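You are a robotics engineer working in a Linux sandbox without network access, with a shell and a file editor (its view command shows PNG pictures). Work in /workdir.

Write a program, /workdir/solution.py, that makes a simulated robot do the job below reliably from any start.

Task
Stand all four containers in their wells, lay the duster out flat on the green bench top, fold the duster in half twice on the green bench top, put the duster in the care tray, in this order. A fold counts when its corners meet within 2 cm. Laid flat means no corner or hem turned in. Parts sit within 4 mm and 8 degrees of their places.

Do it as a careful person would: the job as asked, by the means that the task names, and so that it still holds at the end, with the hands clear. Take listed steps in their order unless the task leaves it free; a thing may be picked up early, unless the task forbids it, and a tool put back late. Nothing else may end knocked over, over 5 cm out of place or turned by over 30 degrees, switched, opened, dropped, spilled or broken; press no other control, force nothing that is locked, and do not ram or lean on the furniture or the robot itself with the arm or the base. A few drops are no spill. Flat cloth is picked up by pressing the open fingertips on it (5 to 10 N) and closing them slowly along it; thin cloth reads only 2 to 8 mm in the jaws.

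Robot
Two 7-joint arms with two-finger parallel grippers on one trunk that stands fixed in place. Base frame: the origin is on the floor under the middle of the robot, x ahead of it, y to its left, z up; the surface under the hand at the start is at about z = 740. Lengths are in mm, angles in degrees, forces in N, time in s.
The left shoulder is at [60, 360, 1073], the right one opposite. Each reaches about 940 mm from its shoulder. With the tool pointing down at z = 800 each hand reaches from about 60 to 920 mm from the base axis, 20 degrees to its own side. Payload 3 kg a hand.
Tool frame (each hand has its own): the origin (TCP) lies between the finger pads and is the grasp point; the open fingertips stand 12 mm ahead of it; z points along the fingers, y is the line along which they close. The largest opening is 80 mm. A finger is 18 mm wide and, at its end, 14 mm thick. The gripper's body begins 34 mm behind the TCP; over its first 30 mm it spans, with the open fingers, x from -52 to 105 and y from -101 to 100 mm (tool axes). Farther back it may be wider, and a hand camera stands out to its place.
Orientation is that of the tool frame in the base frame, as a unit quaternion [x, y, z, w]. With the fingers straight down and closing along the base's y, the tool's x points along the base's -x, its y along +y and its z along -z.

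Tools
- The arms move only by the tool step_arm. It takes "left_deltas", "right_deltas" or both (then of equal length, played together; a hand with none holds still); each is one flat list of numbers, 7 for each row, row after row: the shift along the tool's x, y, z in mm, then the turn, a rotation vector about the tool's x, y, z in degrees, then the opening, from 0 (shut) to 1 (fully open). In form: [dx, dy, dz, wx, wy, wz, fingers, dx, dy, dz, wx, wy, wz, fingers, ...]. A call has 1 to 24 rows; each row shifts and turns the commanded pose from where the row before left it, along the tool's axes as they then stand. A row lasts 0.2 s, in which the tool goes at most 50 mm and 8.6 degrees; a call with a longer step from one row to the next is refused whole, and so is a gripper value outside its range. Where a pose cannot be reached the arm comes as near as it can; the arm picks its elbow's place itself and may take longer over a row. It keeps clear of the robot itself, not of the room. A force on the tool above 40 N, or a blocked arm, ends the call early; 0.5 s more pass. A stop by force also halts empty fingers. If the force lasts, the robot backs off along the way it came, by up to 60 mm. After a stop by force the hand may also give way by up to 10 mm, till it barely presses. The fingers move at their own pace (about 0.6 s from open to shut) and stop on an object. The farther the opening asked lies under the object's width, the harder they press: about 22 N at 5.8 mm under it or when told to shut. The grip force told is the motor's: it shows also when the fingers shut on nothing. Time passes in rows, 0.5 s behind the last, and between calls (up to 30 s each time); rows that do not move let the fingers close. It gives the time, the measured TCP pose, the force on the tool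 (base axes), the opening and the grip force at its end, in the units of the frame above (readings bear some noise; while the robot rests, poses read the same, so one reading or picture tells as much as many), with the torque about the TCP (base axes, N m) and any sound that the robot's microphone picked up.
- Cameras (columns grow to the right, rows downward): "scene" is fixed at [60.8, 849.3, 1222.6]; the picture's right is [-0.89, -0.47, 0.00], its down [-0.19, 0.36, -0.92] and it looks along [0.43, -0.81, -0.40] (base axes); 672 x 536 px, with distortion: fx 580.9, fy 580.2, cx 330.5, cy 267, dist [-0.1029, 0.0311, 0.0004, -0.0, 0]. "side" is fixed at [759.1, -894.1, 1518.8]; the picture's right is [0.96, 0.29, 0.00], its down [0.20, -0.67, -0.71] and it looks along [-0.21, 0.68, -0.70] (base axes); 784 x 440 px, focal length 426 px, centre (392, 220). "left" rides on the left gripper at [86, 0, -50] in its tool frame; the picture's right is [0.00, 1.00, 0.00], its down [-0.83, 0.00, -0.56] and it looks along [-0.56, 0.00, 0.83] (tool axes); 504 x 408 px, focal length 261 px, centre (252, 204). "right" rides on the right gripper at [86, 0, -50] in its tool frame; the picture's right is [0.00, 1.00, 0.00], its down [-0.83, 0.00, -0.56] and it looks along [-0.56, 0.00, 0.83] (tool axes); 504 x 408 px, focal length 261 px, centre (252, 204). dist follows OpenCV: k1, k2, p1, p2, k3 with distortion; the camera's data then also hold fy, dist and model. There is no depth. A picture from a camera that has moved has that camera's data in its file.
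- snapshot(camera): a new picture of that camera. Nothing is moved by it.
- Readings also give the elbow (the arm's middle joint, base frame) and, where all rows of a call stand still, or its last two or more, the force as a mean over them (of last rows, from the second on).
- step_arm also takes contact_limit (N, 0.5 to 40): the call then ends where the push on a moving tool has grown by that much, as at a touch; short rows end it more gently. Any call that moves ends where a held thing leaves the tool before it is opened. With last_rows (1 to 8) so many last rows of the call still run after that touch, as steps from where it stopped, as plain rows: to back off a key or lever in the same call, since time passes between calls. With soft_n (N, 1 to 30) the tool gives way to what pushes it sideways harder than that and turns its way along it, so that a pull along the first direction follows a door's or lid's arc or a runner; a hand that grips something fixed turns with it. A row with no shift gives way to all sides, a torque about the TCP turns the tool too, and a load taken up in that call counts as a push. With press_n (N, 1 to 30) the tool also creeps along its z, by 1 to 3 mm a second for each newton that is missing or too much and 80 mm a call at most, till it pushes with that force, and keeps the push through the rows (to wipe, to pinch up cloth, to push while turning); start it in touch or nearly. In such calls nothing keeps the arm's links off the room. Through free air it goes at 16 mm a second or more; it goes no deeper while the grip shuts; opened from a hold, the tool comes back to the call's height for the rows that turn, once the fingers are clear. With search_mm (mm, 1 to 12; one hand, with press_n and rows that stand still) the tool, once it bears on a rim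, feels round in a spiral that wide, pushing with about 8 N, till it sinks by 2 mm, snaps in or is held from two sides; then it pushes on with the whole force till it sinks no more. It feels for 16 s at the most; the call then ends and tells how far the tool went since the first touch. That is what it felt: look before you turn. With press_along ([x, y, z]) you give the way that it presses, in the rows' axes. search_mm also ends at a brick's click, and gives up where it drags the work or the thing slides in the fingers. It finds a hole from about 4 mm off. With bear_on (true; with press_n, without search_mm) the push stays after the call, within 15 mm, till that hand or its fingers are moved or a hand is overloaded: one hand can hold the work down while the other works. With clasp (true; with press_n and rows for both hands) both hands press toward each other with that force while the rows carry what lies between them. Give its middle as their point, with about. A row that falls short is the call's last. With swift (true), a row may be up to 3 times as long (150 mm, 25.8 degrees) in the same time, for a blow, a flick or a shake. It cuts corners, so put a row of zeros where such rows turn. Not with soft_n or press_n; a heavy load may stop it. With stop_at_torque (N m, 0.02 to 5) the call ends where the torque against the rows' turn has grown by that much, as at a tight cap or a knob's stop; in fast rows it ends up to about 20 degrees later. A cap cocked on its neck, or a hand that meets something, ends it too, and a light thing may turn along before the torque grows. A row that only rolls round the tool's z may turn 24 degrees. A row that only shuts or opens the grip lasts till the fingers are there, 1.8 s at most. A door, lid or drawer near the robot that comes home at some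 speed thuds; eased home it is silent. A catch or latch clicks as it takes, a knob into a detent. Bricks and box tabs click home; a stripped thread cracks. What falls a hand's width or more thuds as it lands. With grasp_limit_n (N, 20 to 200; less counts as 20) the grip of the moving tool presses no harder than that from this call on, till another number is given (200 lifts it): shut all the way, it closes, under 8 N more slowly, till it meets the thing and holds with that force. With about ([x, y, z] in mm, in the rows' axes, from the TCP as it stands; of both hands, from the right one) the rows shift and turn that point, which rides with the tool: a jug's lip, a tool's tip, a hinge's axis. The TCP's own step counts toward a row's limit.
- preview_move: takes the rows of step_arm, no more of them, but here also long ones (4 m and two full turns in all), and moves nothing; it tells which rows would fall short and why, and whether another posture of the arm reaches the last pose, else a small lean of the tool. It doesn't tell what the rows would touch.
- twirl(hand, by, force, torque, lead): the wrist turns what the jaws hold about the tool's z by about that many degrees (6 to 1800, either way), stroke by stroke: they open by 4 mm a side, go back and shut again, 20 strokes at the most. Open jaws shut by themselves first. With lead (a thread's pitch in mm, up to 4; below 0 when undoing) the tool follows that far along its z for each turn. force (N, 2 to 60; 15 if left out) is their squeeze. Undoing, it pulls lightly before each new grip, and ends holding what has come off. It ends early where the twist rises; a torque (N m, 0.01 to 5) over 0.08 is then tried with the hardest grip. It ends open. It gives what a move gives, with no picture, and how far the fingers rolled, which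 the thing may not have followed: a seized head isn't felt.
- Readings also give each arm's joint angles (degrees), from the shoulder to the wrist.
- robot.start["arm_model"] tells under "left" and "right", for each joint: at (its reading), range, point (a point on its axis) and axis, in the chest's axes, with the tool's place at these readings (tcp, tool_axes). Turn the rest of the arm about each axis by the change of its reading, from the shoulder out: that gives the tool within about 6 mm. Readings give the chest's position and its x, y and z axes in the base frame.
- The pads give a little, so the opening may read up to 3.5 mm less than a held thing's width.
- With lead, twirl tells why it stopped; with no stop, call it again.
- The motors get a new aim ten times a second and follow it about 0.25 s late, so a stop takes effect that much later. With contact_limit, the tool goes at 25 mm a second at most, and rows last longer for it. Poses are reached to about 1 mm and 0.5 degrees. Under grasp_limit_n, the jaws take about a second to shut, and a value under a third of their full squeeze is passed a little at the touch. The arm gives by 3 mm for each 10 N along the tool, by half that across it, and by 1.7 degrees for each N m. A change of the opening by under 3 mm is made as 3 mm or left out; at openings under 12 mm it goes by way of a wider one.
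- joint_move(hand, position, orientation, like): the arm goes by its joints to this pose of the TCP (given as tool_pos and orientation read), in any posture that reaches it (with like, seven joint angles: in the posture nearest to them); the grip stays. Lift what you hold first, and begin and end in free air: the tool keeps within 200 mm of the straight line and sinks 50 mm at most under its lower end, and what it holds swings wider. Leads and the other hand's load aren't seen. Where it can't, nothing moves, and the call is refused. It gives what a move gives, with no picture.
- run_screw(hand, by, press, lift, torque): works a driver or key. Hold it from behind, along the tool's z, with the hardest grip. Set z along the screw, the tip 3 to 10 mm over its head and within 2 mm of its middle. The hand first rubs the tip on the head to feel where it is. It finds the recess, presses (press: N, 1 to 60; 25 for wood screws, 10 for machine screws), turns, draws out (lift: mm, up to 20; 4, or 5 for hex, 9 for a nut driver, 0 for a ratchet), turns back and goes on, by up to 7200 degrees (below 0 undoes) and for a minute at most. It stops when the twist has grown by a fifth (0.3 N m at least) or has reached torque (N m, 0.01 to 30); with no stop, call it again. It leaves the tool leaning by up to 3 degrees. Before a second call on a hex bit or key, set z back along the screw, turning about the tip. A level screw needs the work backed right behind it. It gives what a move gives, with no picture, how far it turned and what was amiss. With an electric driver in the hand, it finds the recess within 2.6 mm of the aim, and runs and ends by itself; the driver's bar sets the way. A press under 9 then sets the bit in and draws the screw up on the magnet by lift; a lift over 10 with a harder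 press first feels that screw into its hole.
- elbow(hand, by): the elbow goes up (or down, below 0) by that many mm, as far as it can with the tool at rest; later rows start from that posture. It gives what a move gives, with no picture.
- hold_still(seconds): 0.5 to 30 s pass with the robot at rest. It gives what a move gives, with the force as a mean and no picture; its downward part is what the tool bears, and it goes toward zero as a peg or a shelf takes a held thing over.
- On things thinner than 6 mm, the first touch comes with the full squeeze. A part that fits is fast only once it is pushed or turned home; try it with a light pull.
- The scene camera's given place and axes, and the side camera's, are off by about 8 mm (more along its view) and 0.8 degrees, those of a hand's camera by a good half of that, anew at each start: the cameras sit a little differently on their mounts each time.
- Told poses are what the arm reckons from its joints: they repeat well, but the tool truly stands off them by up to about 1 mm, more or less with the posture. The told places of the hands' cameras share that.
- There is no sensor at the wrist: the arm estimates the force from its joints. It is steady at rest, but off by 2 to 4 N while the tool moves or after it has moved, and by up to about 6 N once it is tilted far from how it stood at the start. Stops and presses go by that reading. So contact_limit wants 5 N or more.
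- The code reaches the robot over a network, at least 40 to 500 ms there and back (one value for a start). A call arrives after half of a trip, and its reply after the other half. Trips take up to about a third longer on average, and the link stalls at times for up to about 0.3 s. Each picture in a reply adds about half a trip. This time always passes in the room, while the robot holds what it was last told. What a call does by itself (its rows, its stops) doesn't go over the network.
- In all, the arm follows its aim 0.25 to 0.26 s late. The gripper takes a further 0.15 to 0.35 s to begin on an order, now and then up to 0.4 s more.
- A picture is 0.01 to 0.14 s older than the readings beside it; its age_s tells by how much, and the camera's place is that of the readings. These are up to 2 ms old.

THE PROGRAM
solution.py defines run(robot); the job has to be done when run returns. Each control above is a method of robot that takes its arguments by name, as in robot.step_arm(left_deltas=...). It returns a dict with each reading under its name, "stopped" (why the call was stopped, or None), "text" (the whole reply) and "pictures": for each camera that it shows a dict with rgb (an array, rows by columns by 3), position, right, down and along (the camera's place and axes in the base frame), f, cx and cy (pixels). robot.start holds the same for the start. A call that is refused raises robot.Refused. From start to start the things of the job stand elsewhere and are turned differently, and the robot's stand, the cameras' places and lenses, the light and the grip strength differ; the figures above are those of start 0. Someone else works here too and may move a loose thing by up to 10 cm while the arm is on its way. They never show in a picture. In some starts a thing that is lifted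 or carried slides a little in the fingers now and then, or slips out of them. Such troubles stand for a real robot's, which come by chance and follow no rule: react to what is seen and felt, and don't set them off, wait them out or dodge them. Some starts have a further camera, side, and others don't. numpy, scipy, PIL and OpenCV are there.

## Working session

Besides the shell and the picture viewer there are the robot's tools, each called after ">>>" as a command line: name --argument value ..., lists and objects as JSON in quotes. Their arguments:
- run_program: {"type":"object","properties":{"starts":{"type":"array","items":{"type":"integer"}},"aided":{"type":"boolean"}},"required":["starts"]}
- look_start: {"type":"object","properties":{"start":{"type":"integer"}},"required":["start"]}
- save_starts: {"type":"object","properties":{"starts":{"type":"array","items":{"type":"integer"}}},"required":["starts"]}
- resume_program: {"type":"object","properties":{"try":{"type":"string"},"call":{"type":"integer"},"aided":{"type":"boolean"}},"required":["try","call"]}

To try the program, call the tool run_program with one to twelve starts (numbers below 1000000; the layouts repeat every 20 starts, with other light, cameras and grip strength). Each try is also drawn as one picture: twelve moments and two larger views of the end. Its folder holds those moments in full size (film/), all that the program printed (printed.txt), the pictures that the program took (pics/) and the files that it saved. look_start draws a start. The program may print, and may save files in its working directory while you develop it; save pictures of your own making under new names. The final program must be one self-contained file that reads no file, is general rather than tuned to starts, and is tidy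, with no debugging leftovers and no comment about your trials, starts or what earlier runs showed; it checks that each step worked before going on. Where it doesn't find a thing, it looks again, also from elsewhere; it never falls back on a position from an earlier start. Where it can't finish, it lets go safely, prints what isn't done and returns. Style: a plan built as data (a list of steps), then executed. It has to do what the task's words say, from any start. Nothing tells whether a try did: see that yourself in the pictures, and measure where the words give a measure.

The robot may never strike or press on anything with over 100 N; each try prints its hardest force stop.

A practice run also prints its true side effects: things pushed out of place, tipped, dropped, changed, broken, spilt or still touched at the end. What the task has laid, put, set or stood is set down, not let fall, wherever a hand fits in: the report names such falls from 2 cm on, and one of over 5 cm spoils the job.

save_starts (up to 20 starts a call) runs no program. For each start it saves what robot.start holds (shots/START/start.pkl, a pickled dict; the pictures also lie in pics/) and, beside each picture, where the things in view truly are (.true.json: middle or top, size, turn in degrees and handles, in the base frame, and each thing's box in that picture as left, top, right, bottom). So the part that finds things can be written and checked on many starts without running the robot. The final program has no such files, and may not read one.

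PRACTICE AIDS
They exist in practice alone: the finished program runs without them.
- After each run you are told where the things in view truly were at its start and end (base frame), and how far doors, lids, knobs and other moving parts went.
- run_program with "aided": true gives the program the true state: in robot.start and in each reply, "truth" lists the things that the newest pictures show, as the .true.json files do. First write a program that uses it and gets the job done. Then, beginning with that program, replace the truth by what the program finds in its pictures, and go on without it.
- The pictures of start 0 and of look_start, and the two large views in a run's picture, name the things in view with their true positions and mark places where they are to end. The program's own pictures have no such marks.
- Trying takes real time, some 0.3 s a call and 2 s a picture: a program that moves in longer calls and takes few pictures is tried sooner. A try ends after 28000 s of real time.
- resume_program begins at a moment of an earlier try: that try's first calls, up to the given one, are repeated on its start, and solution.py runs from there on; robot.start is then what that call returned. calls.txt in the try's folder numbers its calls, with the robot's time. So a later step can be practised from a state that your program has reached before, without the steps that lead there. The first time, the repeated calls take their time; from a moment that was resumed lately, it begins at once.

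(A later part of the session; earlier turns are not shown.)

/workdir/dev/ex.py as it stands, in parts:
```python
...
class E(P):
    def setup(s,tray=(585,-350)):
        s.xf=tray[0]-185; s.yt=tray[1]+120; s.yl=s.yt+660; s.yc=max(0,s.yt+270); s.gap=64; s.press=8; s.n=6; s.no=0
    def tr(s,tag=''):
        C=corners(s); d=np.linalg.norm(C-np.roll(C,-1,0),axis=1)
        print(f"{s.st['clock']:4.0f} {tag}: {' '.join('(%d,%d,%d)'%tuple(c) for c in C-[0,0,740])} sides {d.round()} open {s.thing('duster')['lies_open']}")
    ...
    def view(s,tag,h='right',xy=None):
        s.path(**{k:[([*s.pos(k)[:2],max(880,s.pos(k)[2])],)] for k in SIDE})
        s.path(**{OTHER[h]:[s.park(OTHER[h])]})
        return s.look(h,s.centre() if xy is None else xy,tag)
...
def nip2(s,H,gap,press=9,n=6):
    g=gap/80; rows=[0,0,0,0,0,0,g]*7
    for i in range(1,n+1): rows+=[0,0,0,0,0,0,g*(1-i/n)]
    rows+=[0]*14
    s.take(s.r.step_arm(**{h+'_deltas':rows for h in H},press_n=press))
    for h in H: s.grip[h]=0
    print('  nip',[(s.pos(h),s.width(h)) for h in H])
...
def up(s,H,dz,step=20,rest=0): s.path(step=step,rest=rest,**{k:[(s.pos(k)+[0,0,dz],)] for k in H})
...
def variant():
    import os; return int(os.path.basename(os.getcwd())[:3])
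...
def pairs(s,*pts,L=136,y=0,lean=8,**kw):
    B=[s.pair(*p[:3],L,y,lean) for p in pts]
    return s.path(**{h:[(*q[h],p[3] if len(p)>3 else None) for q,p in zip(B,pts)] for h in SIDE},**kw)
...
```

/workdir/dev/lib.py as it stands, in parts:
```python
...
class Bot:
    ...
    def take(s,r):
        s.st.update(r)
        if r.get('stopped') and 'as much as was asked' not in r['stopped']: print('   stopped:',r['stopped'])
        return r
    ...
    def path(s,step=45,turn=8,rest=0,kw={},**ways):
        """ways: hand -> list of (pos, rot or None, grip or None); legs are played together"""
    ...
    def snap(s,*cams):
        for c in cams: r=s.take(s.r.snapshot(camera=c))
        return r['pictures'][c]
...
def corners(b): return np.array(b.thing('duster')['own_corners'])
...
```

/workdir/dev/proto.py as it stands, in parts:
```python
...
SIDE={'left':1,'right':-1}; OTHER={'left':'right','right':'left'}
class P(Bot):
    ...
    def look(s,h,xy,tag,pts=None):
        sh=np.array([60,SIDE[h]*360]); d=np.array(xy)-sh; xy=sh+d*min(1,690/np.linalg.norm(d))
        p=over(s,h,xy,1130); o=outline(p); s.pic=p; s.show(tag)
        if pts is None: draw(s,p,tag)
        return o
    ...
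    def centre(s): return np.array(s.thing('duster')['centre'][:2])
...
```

```bash
cd /workdir; cat dev/proto.py; cat dev/ex.py; cat dev/grid.py
```

```text
from lib import *
import os,json
SIDE={'left':1,'right':-1}; OTHER={'left':'right','right':'left'}
class P(Bot):
    def setup(s):
        t=s.thing('care tray')['centre']; s.xf=t[0]-185; s.yt=t[1]+120; s.yl=s.yt+660; s.yc=max(0,s.yt+270)
        s.no=int(os.getcwd().split('start')[-1])
    def log(s,**k): open('log.jsonl','a').write(json.dumps(k,default=lambda a:np.round(a,1).tolist())+'\n')
    def clear(s):
        for k,n in enumerate(['light oil bottle','wax stick','grease tub','metal polish pot']):
            hz=69 if k==0 else 42
            for _ in range(2):
                c=np.array(s.thing(n)['centre']); d=s.thing(n)['size'][0]
                if c[2]<755: break
                R=ori(-90,0,0)
                s.go('left',[c[0],c[1],890],R,(d+24)/80); s.go('left',[c[0],c[1],740+hz],step=35,rest=1); s.go('left',g=0)
                q=[s.xf+30+k*55,s.yl-26]
                r=s.path(left=[([c[0],c[1],890],),([*q,890],),([*q,742+hz],)],step=35,rest=1)
                s.go('left',g=(d+20)/80); s.go('left',s.pos('left')+[0,0,110])
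                if not r['stopped']: break
    def park(s,h): return ([430,SIDE[h]*470,1050],ori(-SIDE[h]*60),1)
    def look(s,h,xy,tag,pts=None):
        sh=np.array([60,SIDE[h]*360]); d=np.array(xy)-sh; xy=sh+d*min(1,690/np.linalg.norm(d))
        p=over(s,h,xy,1130); o=outline(p); s.pic=p; s.show(tag)
        if pts is None: draw(s,p,tag)
        return o
    def pinches(s,jobs,tag,gap=None,press=None):
        gap=gap or s.gap; press=press or s.press; g=gap/80
        s.path(**{h:[([*xy,870],ori(yaw_for(h,r)),g)] for h,(xy,r) in jobs.items()})
        s.path(step=30,rest=1,**{h:[([*xy,775],),([*xy,760],)] for h,(xy,r) in jobs.items()})
        err={h:s.pos(h)[:2]-jobs[h][0] for h in jobs}
        rows=[0,0,0,0,0,0,g]*8
        s.take(s.r.step_arm(**{h+'_deltas':rows for h in jobs},press_n=press))
        pre={h:(s.pos(h)[2],s.force(h)[2],s.rot(h).inv().apply(s.st[h+'_ft_torque'])[0]) for h in jobs}
        rows=[]
        for i in range(1,s.n+1): rows+=[0,0,0,0,0,0,g*(1-i/s.n)]
        rows+=[0]*7*2
        s.take(s.r.step_arm(**{h+'_deltas':rows for h in jobs},press_n=press))
        for h in jobs: s.grip[h]=0
        w={h:s.width(h) for h in jobs}
        s.path(step=8,rest=1,**{h:[(s.pos(h)+[0,0,24],)] for h in jobs})
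        for h in jobs:
            s.log(tag=tag,h=h,gap=gap,press=press,n=s.n,pre=pre[h],w0=w[h],w=s.width(h),err=err[h])
            print('   pinch',tag,h,jobs[h][0],'err',err[h],'z,F,T',np.round(pre[h],2),'w',w[h],s.width(h))
        return all(s.width(h)>.6 for h in jobs)
    def release(s,*H,g=.6,up=110):
        s.path(rest=1,**{h:[(None,None,g)] for h in H}); s.path(step=25,**{h:[(s.pos(h)+[0,0,up],)] for h in H})
    def kite(s,h):
        k=SIDE[h]; x=s.xf+110; y=k*360-k*min(np.sqrt(735**2-(x-60)**2),360+(230 if k<0 else -s.yt-60))
        R=ori(-k*90); p=s.pos(h)
        s.path(**{h:[([p[0],p[1],900],),([x,y,1165],R)]},step=35,rest=2); s.show('hang')
        s.path(**{h:[([x+5,y+k*30,1130],),([x+50,y+k*380,800],),([x+60,y+k*450,785],)]},step=25)
        return s.width(h)>.6
    def lay(s,L,away,depth=290):
        near=s.xf+np.interp(s.xf,[400,500],[70,30]); z=740+depth+25
        def pose(h,x,zz):
            tilt=np.clip((x-690)/4,0,28)*np.clip((zz-790)/150,0,1)
            return ([x,s.yc+SIDE[h]*L/2,zz],Rot.from_euler('y',-tilt,degrees=True)*ori(-SIDE[h]*90))
        if away: xs=[near-50,near-25,near+depth-50,near+depth-5]
        else: xs=[near+depth+50,near+depth+25,near+55,near+10]
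        zs=[z,z-25,785,760]
        mid=(s.pos('left')+s.pos('right'))/2; v=(s.pos('left')-s.pos('right'))[:2]; a0=ang(v)-90; L0=np.linalg.norm(v)
        ways={h:[] for h in SIDE}
        for h in SIDE:
            y0=ang(-s.rot(h).apply([1,0,0])); y0=(y0+SIDE[h]*90+180)%360-180
            ways[h].append(([*s.pos(h)[:2],880],))
            for f in(.33,.66):
                c=mid[:2]*(1-f)+np.array([min(xs[0],680),s.yc])*f
                ways[h].append(([*(c+SIDE[h]*dirv(90+a0*(1-f))*(L0*(1-f)+L*f-10)/2),880+(z-880)*min(1,f*1.5)],ori(-SIDE[h]*90+y0*(1-f))))
            ways[h].append(pose(h,xs[0],zs[0]))
        r=s.path(step=30,rest=3,**ways); s.show('hang2'); print('   at',s.pos('left'),s.pos('right'))
        if min(s.width(h) for h in SIDE)<.6: return False
        s.path(step=22,**{h:[pose(h,x,zz) for x,zz in zip(xs[1:],zs[1:])] for h in SIDE}); s.show('laid'); print('   at',s.pos('left'),s.pos('right'))
        return True
    def drop(s):
        H=[h for h in SIDE if s.width(h)>.6 and s.grip[h]==0]
        if H:
            s.path(step=30,**{h:[([*s.pos(h)[:2],775],)] for h in H}); s.release(*H)
        s.path(**{h:[([*s.pos(h)[:2],max(900,s.pos(h)[2])],),s.park(h)] for h in SIDE})
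    def centre(s): return np.array(s.thing('duster')['centre'][:2])
    def flat(s):
        C=corners(s); d=np.linalg.norm(C-np.roll(C,1,0),axis=1); print('   sides',d)
        return d.min()>285 and s.thing('duster')['lies_open']>.93
    def hem_jobs(s,o,a,b,gap,inset=(13,13)):
        t=unit(b-a); n=np.array([-t[1],t[0]]); n=n if n@(o.mean(0)-a)>0 else -n
        pa=spot(o,a+t*inset[0]+n*(gap/2+8),t,gap); pb=spot(o,b-t*inset[1]+n*(gap/2+8),t,gap)
        if pa[1]<pb[1]: pa,pb=pb,pa
        t=unit(pa-pb); away=np.array([t[1],-t[0]])@n<0
        return {'left':(pa,t),'right':(pb,t)},away
    def spread(s):
        h='right'
        s.path(**{k:[s.park(k)] for k in SIDE})
        for rnd in range(4):
            h='right' if s.centre()[1]<40 else 'left'
            o=s.look(h,s.centre(),'heap'); c=o.mean(0); C=corners(s)
            tip=o[np.argmax(np.linalg.norm(o-c,axis=1)-.2*SIDE[OTHER[h]]*o[:,1])]; r=unit(c-tip)
            if not s.pinches({h:(spot(o,tip+r*20,r,s.gap),r)},'heap'): s.drop(); continue
            for k in range(3):
                if not s.kite(h): break
                g=OTHER[h]; A=s.pos(h)[:2]
                o=s.look(g,A-[40,SIDE[h]*310],'kite'); tip=o[np.argmax(np.linalg.norm(o-A,axis=1))]; ln=np.linalg.norm(tip-A); print('   kite length',ln)
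                r=unit(A-tip)
                if ln>345: break
                if not s.pinches({g:(spot(o,tip+r*20,r,s.gap),r)},'tip'): break
                s.release(h); s.path(**{h:[s.park(h)]}); h=g
            if s.width(h)<.6 or ln<=345: s.drop(); continue
            ok=False
            for k in range(2):
                d=np.linalg.norm(o-tip,axis=1); cand=o[abs(d-135)<2]; Q=cand[np.argmax(cand[:,0]*(1,-1)[k])]; r=unit(Q-A); Q=spot(o,Q,r,s.gap)
                ok=s.pinches({g:(Q,r)},'Q')
                if ok: break
                s.release(g); o=s.look(g,A-[40,SIDE[h]*310],'kite')
            if not ok or not s.lay(np.linalg.norm(Q-A),True,265): s.drop(); continue
            A=s.pos(h)[:2]; s.drop(); o=s.look(g,s.centre(),'S3')
            D=o[np.argmin(o[:,0])]; cand=o[(abs(np.linalg.norm(o-D,axis=1)-255)<3)]
            if not len(cand): s.drop(); continue
            E=cand[np.argmin(np.linalg.norm(cand-A,axis=1))]
            jobs,away=s.hem_jobs(o,D,E,s.gap,(13,0))
            for k in range(3):
                s.path(**{g:[s.park(g)]})
                if not s.pinches(jobs,'hem%d'%k) or not s.lay(np.linalg.norm(jobs['left'][0]-jobs['right'][0])-3,away,270): s.drop(); break
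                s.drop(); o=s.look(g,s.centre(),'S4_%d'%k)
                if s.flat(): return True
                sg=-1 if away else 1
                jobs,away=s.hem_jobs(o,o[np.argmax(o@[sg,1])],o[np.argmax(o@[sg,-1])],s.gap)
            s.drop()
        return False
from proto import *
class E(P):
    def setup(s,tray=(585,-350)):
        s.xf=tray[0]-185; s.yt=tray[1]+120; s.yl=s.yt+660; s.yc=max(0,s.yt+270); s.gap=64; s.press=8; s.n=6; s.no=0
    def tr(s,tag=''):
        C=corners(s); d=np.linalg.norm(C-np.roll(C,-1,0),axis=1)
        print(f"{s.st['clock']:4.0f} {tag}: {' '.join('(%d,%d,%d)'%tuple(c) for c in C-[0,0,740])} sides {d.round()} open {s.thing('duster')['lies_open']}")
    def show(s,tag=''): s.tr(tag)
    def open_pressed(s,H,g,n=6,press=6,shift=(0,0,0)):
        rows={h:[0]*7*3 for h in H}
        for h in H:
            d=s.rot(h).inv().apply(shift)/n
            for i in range(1,n+1): rows[h]+=[*d,0,0,0,g*i/n]
            rows[h]+=[0,0,0,0,0,0,g]*2; s.grip[h]=g
        s.take(s.r.step_arm(**{h+'_deltas':[float(v) for v in rows[h]] for h in H},press_n=press))
    def wipe(s,moves,press=5,step=12,wait=4):
        n=int(np.ceil(max(np.linalg.norm(m) for m in moves.values())/step)); rows={}
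        for h,m in moves.items():
            d=s.rot(h).inv().apply([*m,0])/n; rows[h]=[[0,0,0,0,0,0,s.grip[h]]]*wait+[[*d,0,0,0,s.grip[h]]]*n
        for a in range(0,n+wait,24):
            s.take(s.r.step_arm(**{h+'_deltas':[float(v) for r in rows[h][a:a+24] for v in r] for h in moves},press_n=press))
    def view(s,tag,h='right',xy=None):
        s.path(**{k:[([*s.pos(k)[:2],max(880,s.pos(k)[2])],)] for k in SIDE})
        s.path(**{OTHER[h]:[s.park(OTHER[h])]})
        return s.look(h,s.centre() if xy is None else xy,tag)
    def pinch_at(s,jobs,tag):
        """jobs: hand -> (xy, yaw)"""
        g=s.gap/80
        s.path(**{h:[([*xy,850],ori(y),g)] for h,(xy,y) in jobs.items()})
        s.path(step=30,rest=1,**{h:[([*xy,775],),([*xy,759],)] for h,(xy,r) in jobs.items()})
        rows=[0,0,0,0,0,0,g]*7
        for i in range(1,s.n+1): rows+=[0,0,0,0,0,0,g*(1-i/s.n)]
        rows+=[0]*7*2
        s.take(s.r.step_arm(**{h+'_deltas':rows for h in jobs},press_n=s.press))
        for h in jobs: s.grip[h]=0
        print('  pinch',tag,[(s.pos(h),s.width(h)) for h in jobs])
    def foldlay(s,H,d,half=158,shift=(0,0),back=60):
        """lift by the ridge and lay along d"""
        P={h:s.pos(h)[:2]+shift for h in H}; z=740+half-s.gap/2+12
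        s.path(step=25,rest=2,**{h:[([*s.pos(h)[:2],800],),([*(P[h]-d*back),z+20],)] for h in H}); s.snap(H[0]); s.tr('hang')
        n=half-s.gap/2
        s.path(step=15,rest=1,**{h:[([*(P[h]+d*(a-back)),zz],) for a,zz in((45,z-15),(n+15,775),(n+35,762))] for h in H}); s.snap(H[0]); s.tr('laid')
        s.path(rest=1,**{h:[(None,None,.45)] for h in H})
        s.path(step=15,**{h:[([*(s.pos(h)[:2]+d*12),810],)] for h in H})
    def foldlay(s,H,d,half=158,shift=(0,0),back=100):
        P={h:s.pos(h)[:2]+shift for h in H}; z=740+half-6
        s.path(step=25,rest=4,**{h:[([*s.pos(h)[:2],810],),([*(P[h]-d*back*.3),z+25],),([*(P[h]-d*back),z+25],)] for h in H}); s.snap(H[0]); s.tr('hang')
        s.path(step=25,rest=1,**{h:[([*(P[h]+d*(a-back)),zz],) for a,zz in((80,z-20),(185,780),(215,762))] for h in H}); s.snap(H[0]); s.tr('laid')
        s.path(rest=1,**{h:[(None,None,.45)] for h in H})
        s.path(step=15,**{h:[([*(s.pos(h)[:2]+d*12),810],)] for h in H})
    def bar(s,c,a,L,z):
        return {h:([*(np.array(c)+SIDE[h]*dirv(a)*L/2),z],ori(a-180*(h=='left'))) for h in SIDE}
    def bars(s,L,*pts,**kw):
        B=[s.bar(c,a,L,z) for c,a,z in pts]
        return s.path(**{h:[q[h] for q in B] for h in SIDE},**kw)
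    def fold(s,end,a,sg,extra=0):
        """lift by the ridge, turn to angle a, lay so that the spine ends at end, travelling along sg*normal"""
        v=(s.pos('left')-s.pos('right'))[:2]; L=np.linalg.norm(v)+extra; a0=ang(v); c0=(s.pos('left')+s.pos('right'))[:2]/2
        d=dirv(a-90)*sg; st=np.array(end)-d*235; z=892
        pts=[(c0,a0,810),(c0,a0,z+25)]+[(c0+(st-c0)*f,a0+(a-a0)*f,z+25) for f in np.linspace(0,1,7)[1:]]
        s.bars(L,*pts,step=30,rest=5); s.snap('left'); s.tr('hang')
        s.bars(L,*[(st+d*k,a,zz) for k,zz in((80,z-20),(185,780),(215,762))],step=25,rest=1); s.snap('left'); s.tr('laid')
        s.path(rest=1,**{h:[(None,None,.45)] for h in SIDE})
        s.path(step=15,**{h:[([*(s.pos(h)[:2]+d*12),810],)] for h in SIDE})
    lean=0
    def bar(s,c,a,L,z):
        return {h:([*(np.array(c)+SIDE[h]*dirv(a)*L/2),z],ori(a-180*(h=='left'),s.lean)) for h in SIDE}
    def pinch_bar(s,c,a,L,tag):
        g=s.gap/80; s.grip={h:g for h in SIDE}
        s.bars(max(L,300),(c,a,880)); s.bars(L,(c,a,800),(c,a,760),step=30,rest=1)
        rows=[0,0,0,0,0,0,g]*7
        for i in range(1,s.n+1): rows+=[0,0,0,0,0,0,g*(1-i/s.n)]
        rows+=[0]*7*2
        s.take(s.r.step_arm(left_deltas=rows,right_deltas=rows,press_n=s.press))
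        s.grip={h:0 for h in SIDE}
        print('  pinch',tag,[(s.pos(h),s.width(h)) for h in SIDE])
    def edgefold(s,y,extra=0):
        v=(s.pos('left')-s.pos('right'))[:2]; L=np.linalg.norm(v)+extra; a0=ang(v); c0=(s.pos('left')+s.pos('right'))[:2]/2
        st=np.array([s.xf-45,y]); z=892; a=90; d=np.array([1,0])
        pts=[(c0,a0,810),(c0,a0,z+25)]+[(c0+(st-c0)*f,a0+(a-a0)*f,z+25) for f in np.linspace(0,1,4)[1:]]+[(st,a,z-35)]
        s.bars(L,*pts,step=30,rest=1); s.snap('left'); s.tr('hang')
        s.bars(L,*[(st+d*k,a,zz) for k,zz in((110,z-45),(210,778),(250,762))],step=25,rest=1); s.snap('left'); s.tr('laid')
        s.path(rest=1,**{h:[(None,None,.45)] for h in SIDE})
        s.path(step=15,**{h:[([*(s.pos(h)[:2]+d*12),810],)] for h in SIDE})
    def turn(s,c0,a0,c1,a1,L=220):
        s.grip={h:.9 for h in SIDE}
        s.bars(L,(c0,a0,850),(c0,a0,759),step=35,rest=1)
        n=20; B=[s.bar(c0,a0,L,759)]*4+[s.bar(np.array(c0)+(np.array(c1)-c0)*k/n,a0+(a1-a0)*k/n,L,759) for k in range(1,n+1)]
        rows={h:s.rows(h,[(np.array(q[h][0]),q[h][1],.9) for q in B]) for h in SIDE}
        s.take(s.r.step_arm(**{h+'_deltas':[float(v) for r in rows[h] for v in r] for h in SIDE},press_n=5))
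        s.snap('left'); s.tr('turned'); print(s.pos('left'),s.pos('right'))
        s.bars(L,(c1,a1,830),step=30)
        s.bars(300,(c1,(a1+90)/2,900))
def layer_test(robot,variants):
    b=E(robot); b.setup(); b.snap('right'); h='right'
    def gath():
        C=corners(b); d=np.linalg.norm(C-np.roll(C,-1,0),axis=1); return d[[0,2]]
    for k,(press,gap,n,inset,lean) in enumerate(variants):
        C=corners(b)[:,:2]; t=unit(C[2]-C[3]); nn=np.array([t[1],-t[0]]); g=gap/80
        q=[C[3]+t*62,C[2]-t*62,(C[2]+C[3])/2][k]+nn*inset; g0=gath()
        b.go(h,[*q,820],ori(ang(nn),lean),g); b.go(h,[*q,760+lean/5],step=30,rest=1)
        rows=[0,0,0,0,0,0,g]*7
        for i in range(1,n+1): rows+=[0,0,0,0,0,0,g*(1-i/n)]
        rows+=[0]*7*2
        for a in range(0,len(rows),168): b.take(robot.step_arm(right_deltas=rows[a:a+168],press_n=press))
        b.grip[h]=0; b.snap(h)
        print(variants[k],'gather bottom,top',g0-gath(),'w',b.width(h))
        b.go(h,b.pos(h)+[0,0,4]); b.go(h,g=.25,rest=1); b.go(h,b.pos(h)+[0,0,60]); b.snap(h)
def bar(s,c,a,L,z):
    ln=s.lean if isinstance(s.lean,dict) else {h:s.lean for h in SIDE}
    return {h:([*(np.array(c)+SIDE[h]*dirv(a)*L/2),z],ori(a-180*(h=='left'),ln[h])) for h in SIDE}
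E.bar=bar
def nip(s,H,gap=74,to=32,press=9,rise=7.5):
    g=gap/80; rows=[0,0,0,0,0,0,g]*7
    for i in range(1,7): rows+=[0,0,0,0,0,0,(gap+(to-gap)*i/6)/80]
    rows+=[0,0,0,0,0,0,to/80]*2
    s.take(s.r.step_arm(**{h+'_deltas':rows for h in H},press_n=press))
    rows=[0,0,-rise,0,0,0,to/80]+[0,0,0,0,0,0,to/80]*2+[0,0,0,0,0,0,to/160]+[0]*7*2
    s.take(s.r.step_arm(**{h+'_deltas':rows for h in H}))
    for h in H: s.grip[h]=0
    print('  nip',[(s.pos(h),s.width(h),s.force(h)[2]) for h in H])
E.nip=nip
def pinch_bar(s,c,a,L,tag):
    g=s.gap/80; s.grip={h:g for h in SIDE}
    s.bars(max(L,300),(c,a,880)); s.bars(L,(c,a,800),(c,a,760),step=30,rest=1); s.nip(list(SIDE),s.gap,s.gap-26)
E.pinch_bar=pinch_bar
def nip2(s,H,gap,press=9,n=6):
    g=gap/80; rows=[0,0,0,0,0,0,g]*7
    for i in range(1,n+1): rows+=[0,0,0,0,0,0,g*(1-i/n)]
    rows+=[0]*14
    s.take(s.r.step_arm(**{h+'_deltas':rows for h in H},press_n=press))
    for h in H: s.grip[h]=0
    print('  nip',[(s.pos(h),s.width(h)) for h in H])
E.nip2=nip2
def pinch_bar(s,c,a,L,tag):
    g=s.gap/80; s.grip={h:g for h in SIDE}
    s.bars(max(L,300),(c,a,880)); s.bars(L,(c,a,800),(c,a,760),step=30,rest=1); s.nip2(list(SIDE),s.gap,s.press)
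E.pinch_bar=pinch_bar
def start_f2(robot,gap=46,press=10,lean=(0,12),L=138,off=80):
    b=E(robot); b.setup(); b.snap('right')
    C=corners(b)[:,:2]; l=(C[1]+C[2])/2; r=(C[0]+C[3])/2; t=unit(l-r); n=np.array([t[1],-t[0]]); m=(l+r)/2
    b.go('right',[500,-200,950],ori(45)); b.gap=gap; b.press=press; b.lean={'left':lean[0],'right':lean[1]}
    b.c=m+n*off; b.a=ang(-n); b.L=L
    return b
def end_f2(b,extra=0):
    b.edgefold(0,extra)
    b.bars(300,((b.xf+200,0),90,900))
    b.view('f2')
def stroke(s,H,a,b,press,n=6,wait=7):
    rows=[0,0,0,0,0,0,a/80]*wait
    for i in range(1,n+1): rows+=[0,0,0,0,0,0,(a+(b-a)*i/n)/80]
    rows+=[0,0,0,0,0,0,b/80]*3
    s.take(s.r.step_arm(**{h+'_deltas':rows for h in H},press_n=press))
    for h in H: s.grip[h]=b/80
E.stroke=stroke
def ells(s,tag):
    C=corners(s); p=s.pos('left'); t=s.rot('left').apply([0,1,0]); n=s.rot('left').apply([1,0,0])
    print(f"{s.st['clock']:4.0f} {tag}: along",((C-p)@t).round(),'out',((C-p)@n).round(),'down',(p[2]-12-C[:,2]).round(),'w',s.width('left'),s.width('right'),'L',np.linalg.norm(p-s.pos('right')).round(1))
E.ells=ells
def up(s,H,dz,step=20,rest=0): s.path(step=step,rest=rest,**{k:[(s.pos(k)+[0,0,dz],)] for k in H})
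E.up=up
def end_f2(b,extra=0,tilt=0):
    s=b; v=(s.pos('left')-s.pos('right'))[:2]; L=np.linalg.norm(v)+extra; a0=ang(v); c0=(s.pos('left')+s.pos('right'))[:2]/2
    st=np.array([s.xf-45,0]); a=90; d=np.array([1,0])
    s.bars(L,(c0,a0,810),(c0,a0,900),*[(c0+(st-c0)*f,a0+(a-a0)*f,900) for f in(.33,.66,1)],(st,a,840),step=30,rest=3); s.snap('right'); s.snap('left'); s.ells('hang')
    s.bars(L,*[(st+d*k,a,zz) for k,zz in((90,825),(170,778),(230,762))],step=25,rest=1); s.snap('left'); s.ells('laid')
    s.path(rest=1,**{h:[(None,None,.45)] for h in SIDE})
    s.path(step=15,**{h:[([*(s.pos(h)[:2]+d*12),810],)] for h in SIDE})
    b.bars(300,((b.xf+200,0),90,900))
    b.view('f2'); C=corners(b); print('SPREAD',max(np.linalg.norm(a-c) for a in C for c in C).round())
def variant():
    import os; return int(os.path.basename(os.getcwd())[:3])
E.roll={'left':0,'right':0}
def bar(s,c,a,L,z):
    ln=s.lean if isinstance(s.lean,dict) else {h:s.lean for h in SIDE}
    return {h:([*(np.array(c)+SIDE[h]*dirv(a)*L/2),z],ori(a-180*(h=='left'),ln[h],s.roll[h])) for h in SIDE}
E.bar=bar
def pair(s,x,z,th,L=136,y=0,lean=8):
    return {h:([x,y+SIDE[h]*L/2,z],Rot.from_euler('y',-th,degrees=True)*ori(-SIDE[h]*90,lean)) for h in SIDE}
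def pairs(s,*pts,L=136,y=0,lean=8,**kw):
    B=[s.pair(*p[:3],L,y,lean) for p in pts]
    return s.path(**{h:[(*q[h],p[3] if len(p)>3 else None) for q,p in zip(B,pts)] for h in SIDE},**kw)
def turn2(s,c0,a0,c1,a1,du=130,dv=50,n=None,press=5):
    """hands on the strip's diagonal; a = direction of the strip's long axis"""
    def P(c,a,z):
        t=dirv(a); w=dirv(a+90); d=t*du+w*dv
        return {h:([*(np.array(c)+SIDE[h]*d),z],ori(a-180*(h=='left'))) for h in SIDE}
    s.grip={h:.8 for h in SIDE}
    s.path(step=35,rest=1,**{h:[P(c0,a0,z)[h] for z in(850,759)] for h in SIDE})
    n=n or 20; B=[P(c0,a0,759)]*4+[P(np.array(c0)+(np.array(c1)-c0)*k/n,a0+(a1-a0)*k/n,759) for k in range(1,n+1)]
    rows={h:s.rows(h,[(np.array(q[h][0]),q[h][1],.8) for q in B]) for h in SIDE}
    s.take(s.r.step_arm(**{h+'_deltas':[float(v) for r in rows[h] for v in r] for h in SIDE},press_n=press))
    s.snap('left'); s.tr('turned'); s.up(SIDE,90,30)
E.pair=pair; E.pairs=pairs; E.turn2=turn2
def tcp_for(P,th,w):
    t=np.radians(th); z=np.array([np.sin(t),-np.cos(t)]); u=np.array([np.cos(t),np.sin(t)])
    return np.array(P)-12*z+w/2*u
def scoop(s,th=30,w=64,L=136,y=0,snap=True):
    xf=s.xf; g=w/80
    def at(P,ww=w,gg=None): return (*tcp_for(P,th,ww),th,g if gg is None else gg)
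    s.pairs(at((xf-45,790)),at((xf-45,722)),L=L,y=y,step=30,rest=1)
    s.pairs(at((xf-5,722)),L=L,y=y,step=10,rest=1)
    if snap: s.snap('left'); s.tr('under')
    s.pairs(at((xf-3,744)),at((xf+4,746)),L=L,y=y,step=5,rest=1)
    if snap: s.snap('left'); s.tr('raised')
    ws=[w,w]+list(np.linspace(w,3,9)[1:]); gs=list(np.linspace(w,0,9)[1:]/80)+[0,0]
    s.pairs(*[at((xf+4,746),a,b) for a,b in zip(ws,gs)],L=L,y=y,rest=1)
    if snap: s.snap('left'); s.tr('shut')
    print('w',s.width('left'),s.width('right'))
E.scoop=scoop
def scoop(s,th=20,w=80,L=136,y=0,dx=0):
    xf=s.xf+dx; g=w/80
    def at(P,ww=w,gg=None): return (*tcp_for(P,th,ww),th,g if gg is None else gg)
    s.pairs(at((xf-35,790)),at((xf-35,721)),L=L,y=y,step=30,rest=1)
    s.pairs(at((xf-17,721)),at((xf-3,742)),at((xf+1,747)),L=L,y=y,step=6,rest=1)
    s.snap('left'); s.tr('raised')
    ws=[w,w]+list(np.linspace(w,3,9)[1:]); gs=list(np.linspace(w,0,9)[1:]/80)+[0,0]
    s.pairs(*[at((xf+1,747),a,b) for a,b in zip(ws,gs)],L=L,y=y,rest=1)
    s.snap('left'); s.tr('shut')
    print('w',s.width('left'),s.width('right'))
E.scoop=scoop
import sys,glob,os
from PIL import Image, ImageDraw
# usage: grid.py run ncols scale pattern...
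run=sorted(glob.glob('/workdir/runs/'+sys.argv[1]+'*'))[-1]; n=int(sys.argv[2]); sc=float(sys.argv[3])
fs=[]
for p in sys.argv[4:]:
    f=sorted(glob.glob(f'{run}/pics/{p}*.png')) or sorted(glob.glob(f'{run}/{p}*.png')) or sorted(glob.glob(f'{run}/{p}*.jpg'))
    fs+=[x for x in f if not (os.path.basename(x).startswith('000_') and not p.startswith('000'))]
ims=[]; Image.new("RGB",(8,8)).save("/workdir/dev/v.png")
for f in fs:
    im=Image.open(f).convert('RGB'); k=sc*408/im.height; im=im.resize((int(im.width*k),int(im.height*k)),Image.LANCZOS); ImageDraw.Draw(im).text((4,4),os.path.basename(f)[:-4],fill=(255,0,0)); ims.append(im)
rows=[ims[i:i+n] for i in range(0,len(ims),n)]
M=Image.new('RGB',(max(sum(i.width for i in r) for r in rows),sum(r[0].height for r in rows)))
y=0
for r in rows:
    x=0
    for im in r: M.paste(im,(x,y)); x+=im.width
    y+=r[0].height
M.save('/workdir/dev/v.png'); print(M.size,len(ims))
```

```bash
cd /workdir; cat runs/046_start4/printed.txt; cat runs/047_start4/printed.txt; cat runs/045_start4/printed.txt | tail -30; ls runs/046_start4 runs/046_start4/pics; python dev/grid.py 046 4 0.9 '*'
```

```text
 325 raised: (387,82,21) (690,79,1) (688,81,6) (387,82,27) sides [304.   6. 302.   6.] open 0.5
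 329 shut: (387,79,25) (685,68,1) (683,70,7) (386,79,30) sides [299.   7. 298.   5.] open 0.49
w 3.2 3.2
 331 pulled: (366,80,30) (646,85,2) (645,86,5) (365,80,35) sides [281.   3. 282.   5.] open 0.47
ell 277.5
 336 carry: (555,80,79) (644,85,2) (644,86,4) (556,80,83) sides [118.   2. 118.   4.] open 0.28
 339 down: (585,80,35) (642,86,2) (642,87,5) (586,80,39) sides [66.  3. 66.  4.] open 0.27
 341 open: (595,80,31) (640,88,2) (640,89,5) (597,71,41) sides [54.  3. 59. 14.] open 0.27
 354 f2: (608,85,6) (640,88,2) (640,89,4) (624,86,5) sides [32.  2. 16. 16.] open 0.27
 325 raised: (384,83,16) (690,79,1) (688,81,6) (382,83,24) sides [306.   6. 307.   8.] open 0.5
 330 shut: (383,80,19) (681,65,1) (679,67,7) (382,81,26) sides [299.   7. 298.   7.] open 0.49
w 3.2 3.6
 332 pulled: (367,80,27) (663,68,1) (661,70,6) (366,80,34) sides [297.   6. 296.   7.] open 0.49
ell 294.0
 337 carry: (588,81,75) (663,68,1) (660,71,6) (589,81,82) sides [106.   7. 104.   7.] open 0.27
 340 down: (618,80,30) (663,68,2) (660,71,10) (619,80,37) sides [54.  9. 50.  7.] open 0.27
 342 open: (628,80,29) (663,69,1) (660,71,9) (630,78,36) sides [46.  9. 41.  8.] open 0.27
 354 f2: (639,83,15) (663,69,1) (661,71,6) (657,82,2) sides [31.  6. 12. 22.] open 0.28
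 311 turned: (374,85,1) (690,79,1) (688,81,6) (372,86,4) sides [316.   6. 316.   4.] open 0.52
 318 ready: (374,85,-2) (690,79,1) (688,81,6) (372,86,2) sides [316.   6. 316.   5.] open 0.52
 324 under: (377,84,-3) (690,79,1) (688,81,6) (374,84,1) sides [313.   6. 314.   5.] open 0.5
 327 raised: (387,81,22) (690,79,1) (688,81,6) (389,80,31) sides [304.   6. 300.   9.] open 0.49
 332 shut: (386,75,33) (680,75,1) (678,77,6) (384,71,46) sides [296.   6. 297.  14.] open 0.49
w 2.8 2.0
 335 carry: (437,75,114) (674,77,1) (672,79,6) (440,71,127) sides [263.   6. 262.  14.] open 0.41
2.8 2.0
 338 carry: (591,75,121) (674,77,1) (672,79,7) (594,72,133) sides [146.   7. 148.  13.] open 0.27
2.8 2.0
 341 carry: (653,74,86) (674,77,1) (673,79,7) (657,71,97) sides [88.  6. 92. 12.] open 0.23
2.8 2.0
 343 carry: (683,75,56) (675,77,1) (674,78,6) (689,71,66) sides [56.  5. 62. 12.] open 0.24
2.8 2.0
 345 down: (694,74,43) (681,78,0) (681,80,1) (700,70,53) sides [45.  2. 56. 12.] open 0.25
 347 open: (704,78,40) (681,78,1) (680,80,2) (717,74,39) sides [45.  2. 53. 14.] open 0.29
 359 f2: (720,83,3) (681,78,1) (680,80,2) (734,82,1) sides [39.  2. 54. 14.] open 0.31
runs/046_start4:
calls.txt
d01_f2.png
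film
film.png
pics
printed.txt
solution.py

runs/046_start4/pics:
169_left.json
169_left.png
172_left.json
172_left.png
174_left.json
174_left.png
176_left.json
176_left.png
179_left.json
179_left.png
181_left.json
181_left.png
183_left.json
183_left.png
190_right.json
190_right.png
(1812, 734) 8
```

View /workdir/dev/v.png

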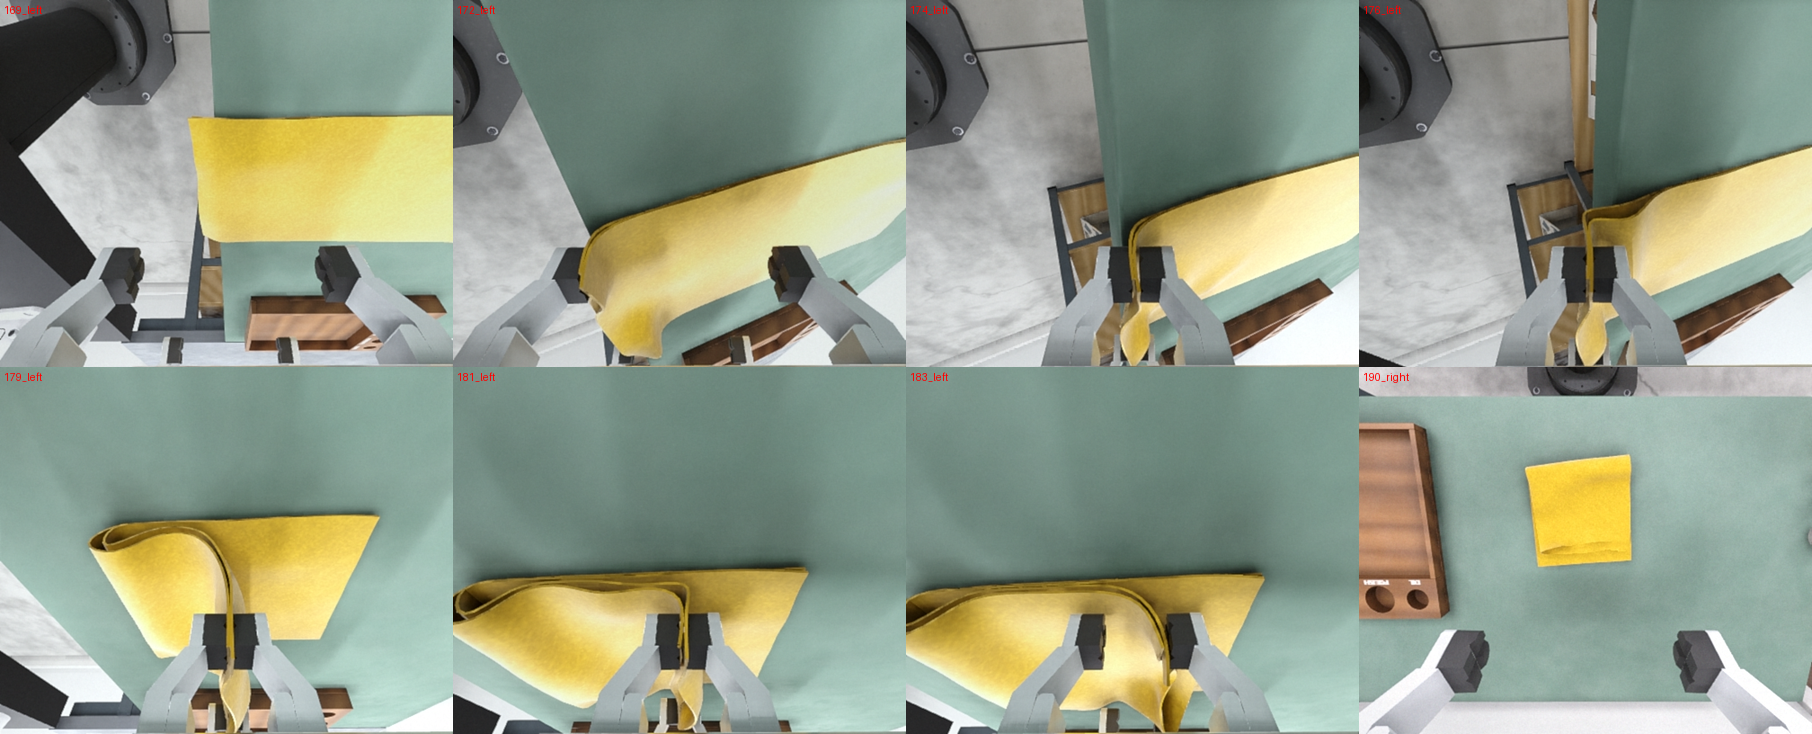

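View /workdir/start0/pics/000_scene.png

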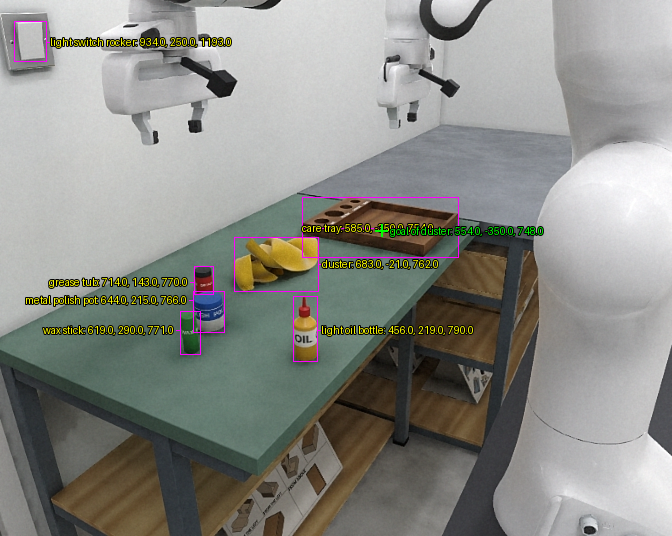

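```bash
cd /workdir; tail -22 runs/046_start4/calls.txt | cut -c1-150; cat >> dev/ex.py <<'EOF'
def spread(b):
    C=corners(b); return max(np.linalg.norm(a-c) for a in C for c in C).round()
def pressed(s,rows_w,press=5):
    """rows_w: list of (dx_world, grip)"""
    rows={h:[] for h in SIDE}
    for h in SIDE:
        for dx,g in rows_w: rows[h]+=[*s.rot(h).inv().apply([dx,0,0]),0,0,0,g]
        s.grip[h]=rows_w[-1][1]
    s.take(s.r.step_arm(**{h+'_deltas':[float(v) for v in rows[h]] for h in SIDE},press_n=press))
E.pressed=pressed
EOF
cat > solution.py <<'EOF'
import sys; sys.path.insert(0,'/workdir/dev')
from ex import *
def run(robot):
    b=E(robot); b.setup(); xf=b.xf=390; y=3+3; L=134; v=variant()-48
    b.snap('left'); far=corners(b)[1:3,0].mean(); xr=far-31; k=dict(y=y,L=L)
    if v==0:
        b.pairs((xr-8,790,-20),(xr+4,767,-25),step=15,rest=1,**k); b.snap('left'); b.tr('down')
        b.pairs((xr+4,767,-25,.2),rest=2,**k); b.snap('left'); b.tr('open')
        b.pairs((xr+30,767,-20),(xr+70,764,0),step=10,**k); b.snap('left'); b.tr('wiped')
    if v==1:
        b.pairs((xr-8,788,0),(xr,764,0),step=15,rest=1,**k); b.snap('left'); b.tr('down')
        b.pressed([(0,0)]*6+[(0,.1),(0,.2),(0,.3)]+[(0,.3)]*2+[(6,.3)]*10,3); b.snap('left'); b.tr('wiped')
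    if v==2:
        b.pairs((xr-8,788,0),(xr,768,0),step=15,rest=1,**k); b.snap('left'); b.tr('down')
        b.pairs((xr,768,0,.12),rest=3,**k); b.snap('left'); b.tr('open')
        b.pairs((xr+20,765,0),(xr+70,763,0),step=8,**k); b.snap('left'); b.tr('wiped')
    if v==3:
        b.pairs((xr-8,788,0),(xr,770,0),step=15,rest=1,**k); b.snap('left'); b.tr('down')
        b.pairs((xr,770,0,1),rest=3,**k); b.snap('left'); b.tr('open')
    b.up(SIDE,90); b.pairs((550,900,0),L=320)
    b.view('f2'); print('SPREAD',spread(b))
EOF
```

```text
124 316.9 s step_arm
125 318.5 s step_arm
126 319.0 s snapshot
127 321.9 s step_arm
128 325.2 s step_arm
129 325.6 s snapshot
130 329.0 s step_arm
131 329.4 s snapshot
132 331.4 s step_arm
133 331.8 s snapshot
134 336.4 s step_arm
135 336.9 s snapshot
136 339.4 s step_arm
137 339.7 s snapshot
138 341.3 s step_arm
139 341.8 s snapshot
140 344.3 s step_arm
141 346.5 s step_arm
142 348.5 s step_arm
143 351.2 s step_arm
144 354.4 s step_arm
145 354.8 s snapshot
```

>>> resume_program --try "046_start4" --call 179 --aided true

```text
refused: call: 1 to 145 in that try
```

>>> resume_program --try "046_start4" --call 135 --aided true

```text
start 4: the program ran to its end; ended at 358 s after 13 calls; force stops 0; side effects: none; picture: runs/048_start4/film.png
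truly, at the start (base frame, mm): light oil bottle middle [764.0, 28.0, 790.0], turned -125.0 degrees; metal polish pot middle [679.0, 311.0, 766.0], turned -30.0 degrees; grease tub middle [585.0, 169.0, 770.0], turned 25.0 degrees; wax stick middle [575.0, 347.0, 771.0], turned -132.0 degrees; duster middle [690.0, -43.0, 760.0], its own corners [[676.0, -68.0, 741.0], [673.0, 66.0, 742.0], [662.0, -48.0, 817.0], [657.0, -173.0, 741.0]], 23% lying open; green bench top top [660.0, -35.0, 740.0], turned 90.0 degrees; care tray top [554.0, -350.0, 748.0], turned 90.0 degrees; care tray middle [585.0, -350.0, 754.0], turned -90.0 degrees
truly, at the end (base frame, mm): light oil bottle middle [430.0, 403.0, 790.0], turned -126.0 degrees; metal polish pot middle [597.0, 406.0, 766.0], turned -30.0 degrees; grease tub middle [523.0, 404.0, 770.0], turned 26.0 degrees; wax stick middle [481.0, 405.0, 771.0], turned -134.0 degrees; duster middle [571.0, 10.0, 744.0], its own corners [[632.0, 85.0, 746.0], [643.0, 86.0, 741.0], [643.0, 88.0, 743.0], [644.0, 88.0, 744.0]], 27% lying open; green bench top top [660.0, -35.0, 740.0], turned 90.0 degrees; care tray top [554.0, -350.0, 748.0], turned 90.0 degrees; light switch rocker middle [933.0, 250.0, 1193.0], turned to 7.0 degrees (shut -7.0, open 7.0)
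truly, parts that move: light switch rocker turns from -7 (shut) to 7 (open) degrees: 7 at the start, 7 to 7 on the way, 7 at the end
 340 down: (620,82,33) (644,86,1) (643,87,5) (622,82,36) sides [40.  4. 38.  4.] open 0.27
 342 open: (623,83,27) (643,86,1) (641,87,2) (627,82,32) sides [33.  2. 33.  6.] open 0.27
 345 wiped: (632,85,6) (643,86,1) (643,88,3) (644,88,4) sides [12.  3.  1. 13.] open 0.27
 357 f2: (632,85,6) (643,86,1) (643,88,3) (644,88,4) sides [12.  3.  1. 13.] open 0.27
SPREAD 13.0
```

>>> resume_program --try "046_start4" --call 135 --aided true

```text
start 4: the program ran to its end; ended at 373 s after 11 calls; force stops 0; side effects: none; picture: runs/049_start4/film.png
truly, at the start (base frame, mm): light oil bottle middle [764.0, 28.0, 790.0], turned -125.0 degrees; metal polish pot middle [679.0, 311.0, 766.0], turned -30.0 degrees; grease tub middle [585.0, 169.0, 770.0], turned 25.0 degrees; wax stick middle [575.0, 347.0, 771.0], turned -132.0 degrees; duster middle [690.0, -43.0, 760.0], its own corners [[676.0, -68.0, 741.0], [673.0, 66.0, 742.0], [662.0, -48.0, 817.0], [657.0, -173.0, 741.0]], 23% lying open; green bench top top [660.0, -35.0, 740.0], turned 90.0 degrees; care tray top [554.0, -350.0, 748.0], turned 90.0 degrees; care tray middle [585.0, -350.0, 754.0], turned -90.0 degrees
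truly, at the end (base frame, mm): light oil bottle middle [430.0, 403.0, 790.0], turned -126.0 degrees; metal polish pot middle [597.0, 406.0, 766.0], turned -30.0 degrees; grease tub middle [523.0, 404.0, 770.0], turned 26.0 degrees; wax stick middle [481.0, 405.0, 771.0], turned -134.0 degrees; duster middle [632.0, 11.0, 744.0], its own corners [[690.0, 88.0, 749.0], [703.0, 87.0, 741.0], [702.0, 88.0, 743.0], [710.0, 88.0, 744.0]], 28% lying open; green bench top top [660.0, -35.0, 740.0], turned 90.0 degrees; care tray top [554.0, -350.0, 748.0], turned 90.0 degrees; light switch rocker middle [933.0, 250.0, 1193.0], turned to 7.0 degrees (shut -7.0, open 7.0)
truly, parts that move: light switch rocker turns from -7 (shut) to 7 (open) degrees: 7 at the start, 7 to 7 on the way, 7 at the end
 340 down: (614,81,34) (646,85,1) (645,86,3) (615,81,38) sides [46.  2. 46.  4.] open 0.26
 360 wiped: (680,86,20) (703,86,2) (703,87,4) (690,81,37) sides [29.  2. 36. 20.] open 0.26
 372 f2: (690,88,9) (703,87,1) (702,88,3) (710,88,4) sides [15.  2.  8. 21.] open 0.28
SPREAD 21.0
```

>>> resume_program --try "046_start4" --call 135 --aided true

```text
start 4: the program ran to its end; ended at 359 s after 13 calls; force stops 0; side effects: none; picture: runs/050_start4/film.png
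truly, at the start (base frame, mm): light oil bottle middle [764.0, 28.0, 790.0], turned -125.0 degrees; metal polish pot middle [679.0, 311.0, 766.0], turned -30.0 degrees; grease tub middle [585.0, 169.0, 770.0], turned 25.0 degrees; wax stick middle [575.0, 347.0, 771.0], turned -132.0 degrees; duster middle [690.0, -43.0, 760.0], its own corners [[676.0, -68.0, 741.0], [673.0, 66.0, 742.0], [662.0, -48.0, 817.0], [657.0, -173.0, 741.0]], 23% lying open; green bench top top [660.0, -35.0, 740.0], turned 90.0 degrees; care tray top [554.0, -350.0, 748.0], turned 90.0 degrees; care tray middle [585.0, -350.0, 754.0], turned -90.0 degrees
truly, at the end (base frame, mm): light oil bottle middle [430.0, 403.0, 790.0], turned -126.0 degrees; metal polish pot middle [597.0, 406.0, 766.0], turned -30.0 degrees; grease tub middle [523.0, 404.0, 770.0], turned 26.0 degrees; wax stick middle [481.0, 405.0, 771.0], turned -134.0 degrees; duster middle [638.0, 10.0, 745.0], its own corners [[703.0, 85.0, 746.0], [705.0, 88.0, 741.0], [705.0, 89.0, 743.0], [717.0, 85.0, 742.0]], 26% lying open; green bench top top [660.0, -35.0, 740.0], turned 90.0 degrees; care tray top [554.0, -350.0, 748.0], turned 90.0 degrees; light switch rocker middle [933.0, 250.0, 1193.0], turned to 7.0 degrees (shut -7.0, open 7.0)
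truly, parts that move: light switch rocker turns from -7 (shut) to 7 (open) degrees: 7 at the start, 7 to 7 on the way, 7 at the end
 340 down: (613,82,35) (645,85,2) (645,86,4) (614,82,39) sides [46.  2. 47.  4.] open 0.26
 343 open: (610,85,31) (637,89,1) (636,89,8) (616,78,37) sides [41.  7. 37. 11.] open 0.26
 346 wiped: (680,85,28) (705,87,2) (705,88,6) (686,80,33) sides [36.  4. 34.  9.] open 0.25
 358 f2: (703,85,6) (705,88,1) (705,89,3) (717,85,2) sides [ 6.  2. 13. 15.] open 0.26
SPREAD 15.0
```

>>> resume_program --try "046_start4" --call 135 --aided true

```text
start 4: the program ran to its end; ended at 355 s after 11 calls; force stops 0; side effects: none; picture: runs/051_start4/film.png
truly, at the start (base frame, mm): light oil bottle middle [764.0, 28.0, 790.0], turned -125.0 degrees; metal polish pot middle [679.0, 311.0, 766.0], turned -30.0 degrees; grease tub middle [585.0, 169.0, 770.0], turned 25.0 degrees; wax stick middle [575.0, 347.0, 771.0], turned -132.0 degrees; duster middle [690.0, -43.0, 760.0], its own corners [[676.0, -68.0, 741.0], [673.0, 66.0, 742.0], [662.0, -48.0, 817.0], [657.0, -173.0, 741.0]], 23% lying open; green bench top top [660.0, -35.0, 740.0], turned 90.0 degrees; care tray top [554.0, -350.0, 748.0], turned 90.0 degrees; care tray middle [585.0, -350.0, 754.0], turned -90.0 degrees
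truly, at the end (base frame, mm): light oil bottle middle [430.0, 403.0, 790.0], turned -126.0 degrees; metal polish pot middle [597.0, 406.0, 766.0], turned -30.0 degrees; grease tub middle [523.0, 404.0, 770.0], turned 26.0 degrees; wax stick middle [481.0, 405.0, 771.0], turned -134.0 degrees; duster middle [575.0, 10.0, 745.0], its own corners [[638.0, 86.0, 746.0], [645.0, 85.0, 741.0], [645.0, 86.0, 743.0], [653.0, 88.0, 744.0]], 27% lying open; green bench top top [660.0, -35.0, 740.0], turned 90.0 degrees; care tray top [554.0, -350.0, 748.0], turned 90.0 degrees; light switch rocker middle [933.0, 250.0, 1193.0], turned to 7.0 degrees (shut -7.0, open 7.0)
truly, parts that move: light switch rocker turns from -7 (shut) to 7 (open) degrees: 7 at the start, 7 to 7 on the way, 7 at the end
 340 down: (613,82,36) (645,85,2) (645,86,5) (614,82,40) sides [47.  3. 47.  4.] open 0.26
 343 open: (638,86,6) (645,85,1) (645,86,3) (653,88,4) sides [ 9.  2.  8. 15.] open 0.27
 354 f2: (638,86,6) (645,85,1) (645,86,3) (653,88,4) sides [ 9.  2.  8. 15.] open 0.27
SPREAD 15.0
```

```bash
cd /workdir; tail -2 runs/051_start4/calls.txt; cat > solution.py <<'EOF'
import sys; sys.path.insert(0,'/workdir/dev')
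from ex import *
def run(robot):
    b=E(robot); b.setup(); v=variant()-52; h='right'
    o=b.look(h,b.centre(),'packet'); x0,x1,y0,y1=o[:,0].min(),o[:,0].max(),o[:,1].min(),o[:,1].max(); print(x0,x1,y0,y1)
    tx,ty=554,-350
    if v==0: q=[x0+12,(y0+y1)/2]; gap=60; yaw=-90
    if v==1: q=[x0+30,(y0+y1)/2]; gap=46; yaw=-90
    if v==2: q=[x0+45,y0+12]; gap=60; yaw=0
    b.go(h,[*q,830],ori(yaw),gap/80); b.go(h,[*q,765],step=30,rest=1); b.nip2([h],gap,8); b.snap(h); b.tr('pinched')
    b.up([h],50); b.snap(h); b.tr('lifted')
    if v<2:
        b.path(step=20,**{h:[([q[0]-20,q[1]-30,835],ori(-60)),([q[0]-10,q[1]-90,840],ori(-25)),([tx,-190,840],ori(0))]}); ex=0
    else:
        ex=-35; b.go(h,[tx+ex,-190,840],step=20)
    b.snap(h); b.tr('rim')
    b.path(step=20,rest=1,**{h:[([tx+ex,ty,830],),([tx+ex,ty-60,800],),([tx+ex,ty-72,772],)]}); b.snap(h); b.tr('in'); b.snap('scene')
    b.go(h,g=.5,rest=2); b.up([h],100)
    b.view('tray'); print('SPREAD',spread(b))
EOF
```

```text
145 354.1 s step_arm
146 354.6 s snapshot
```

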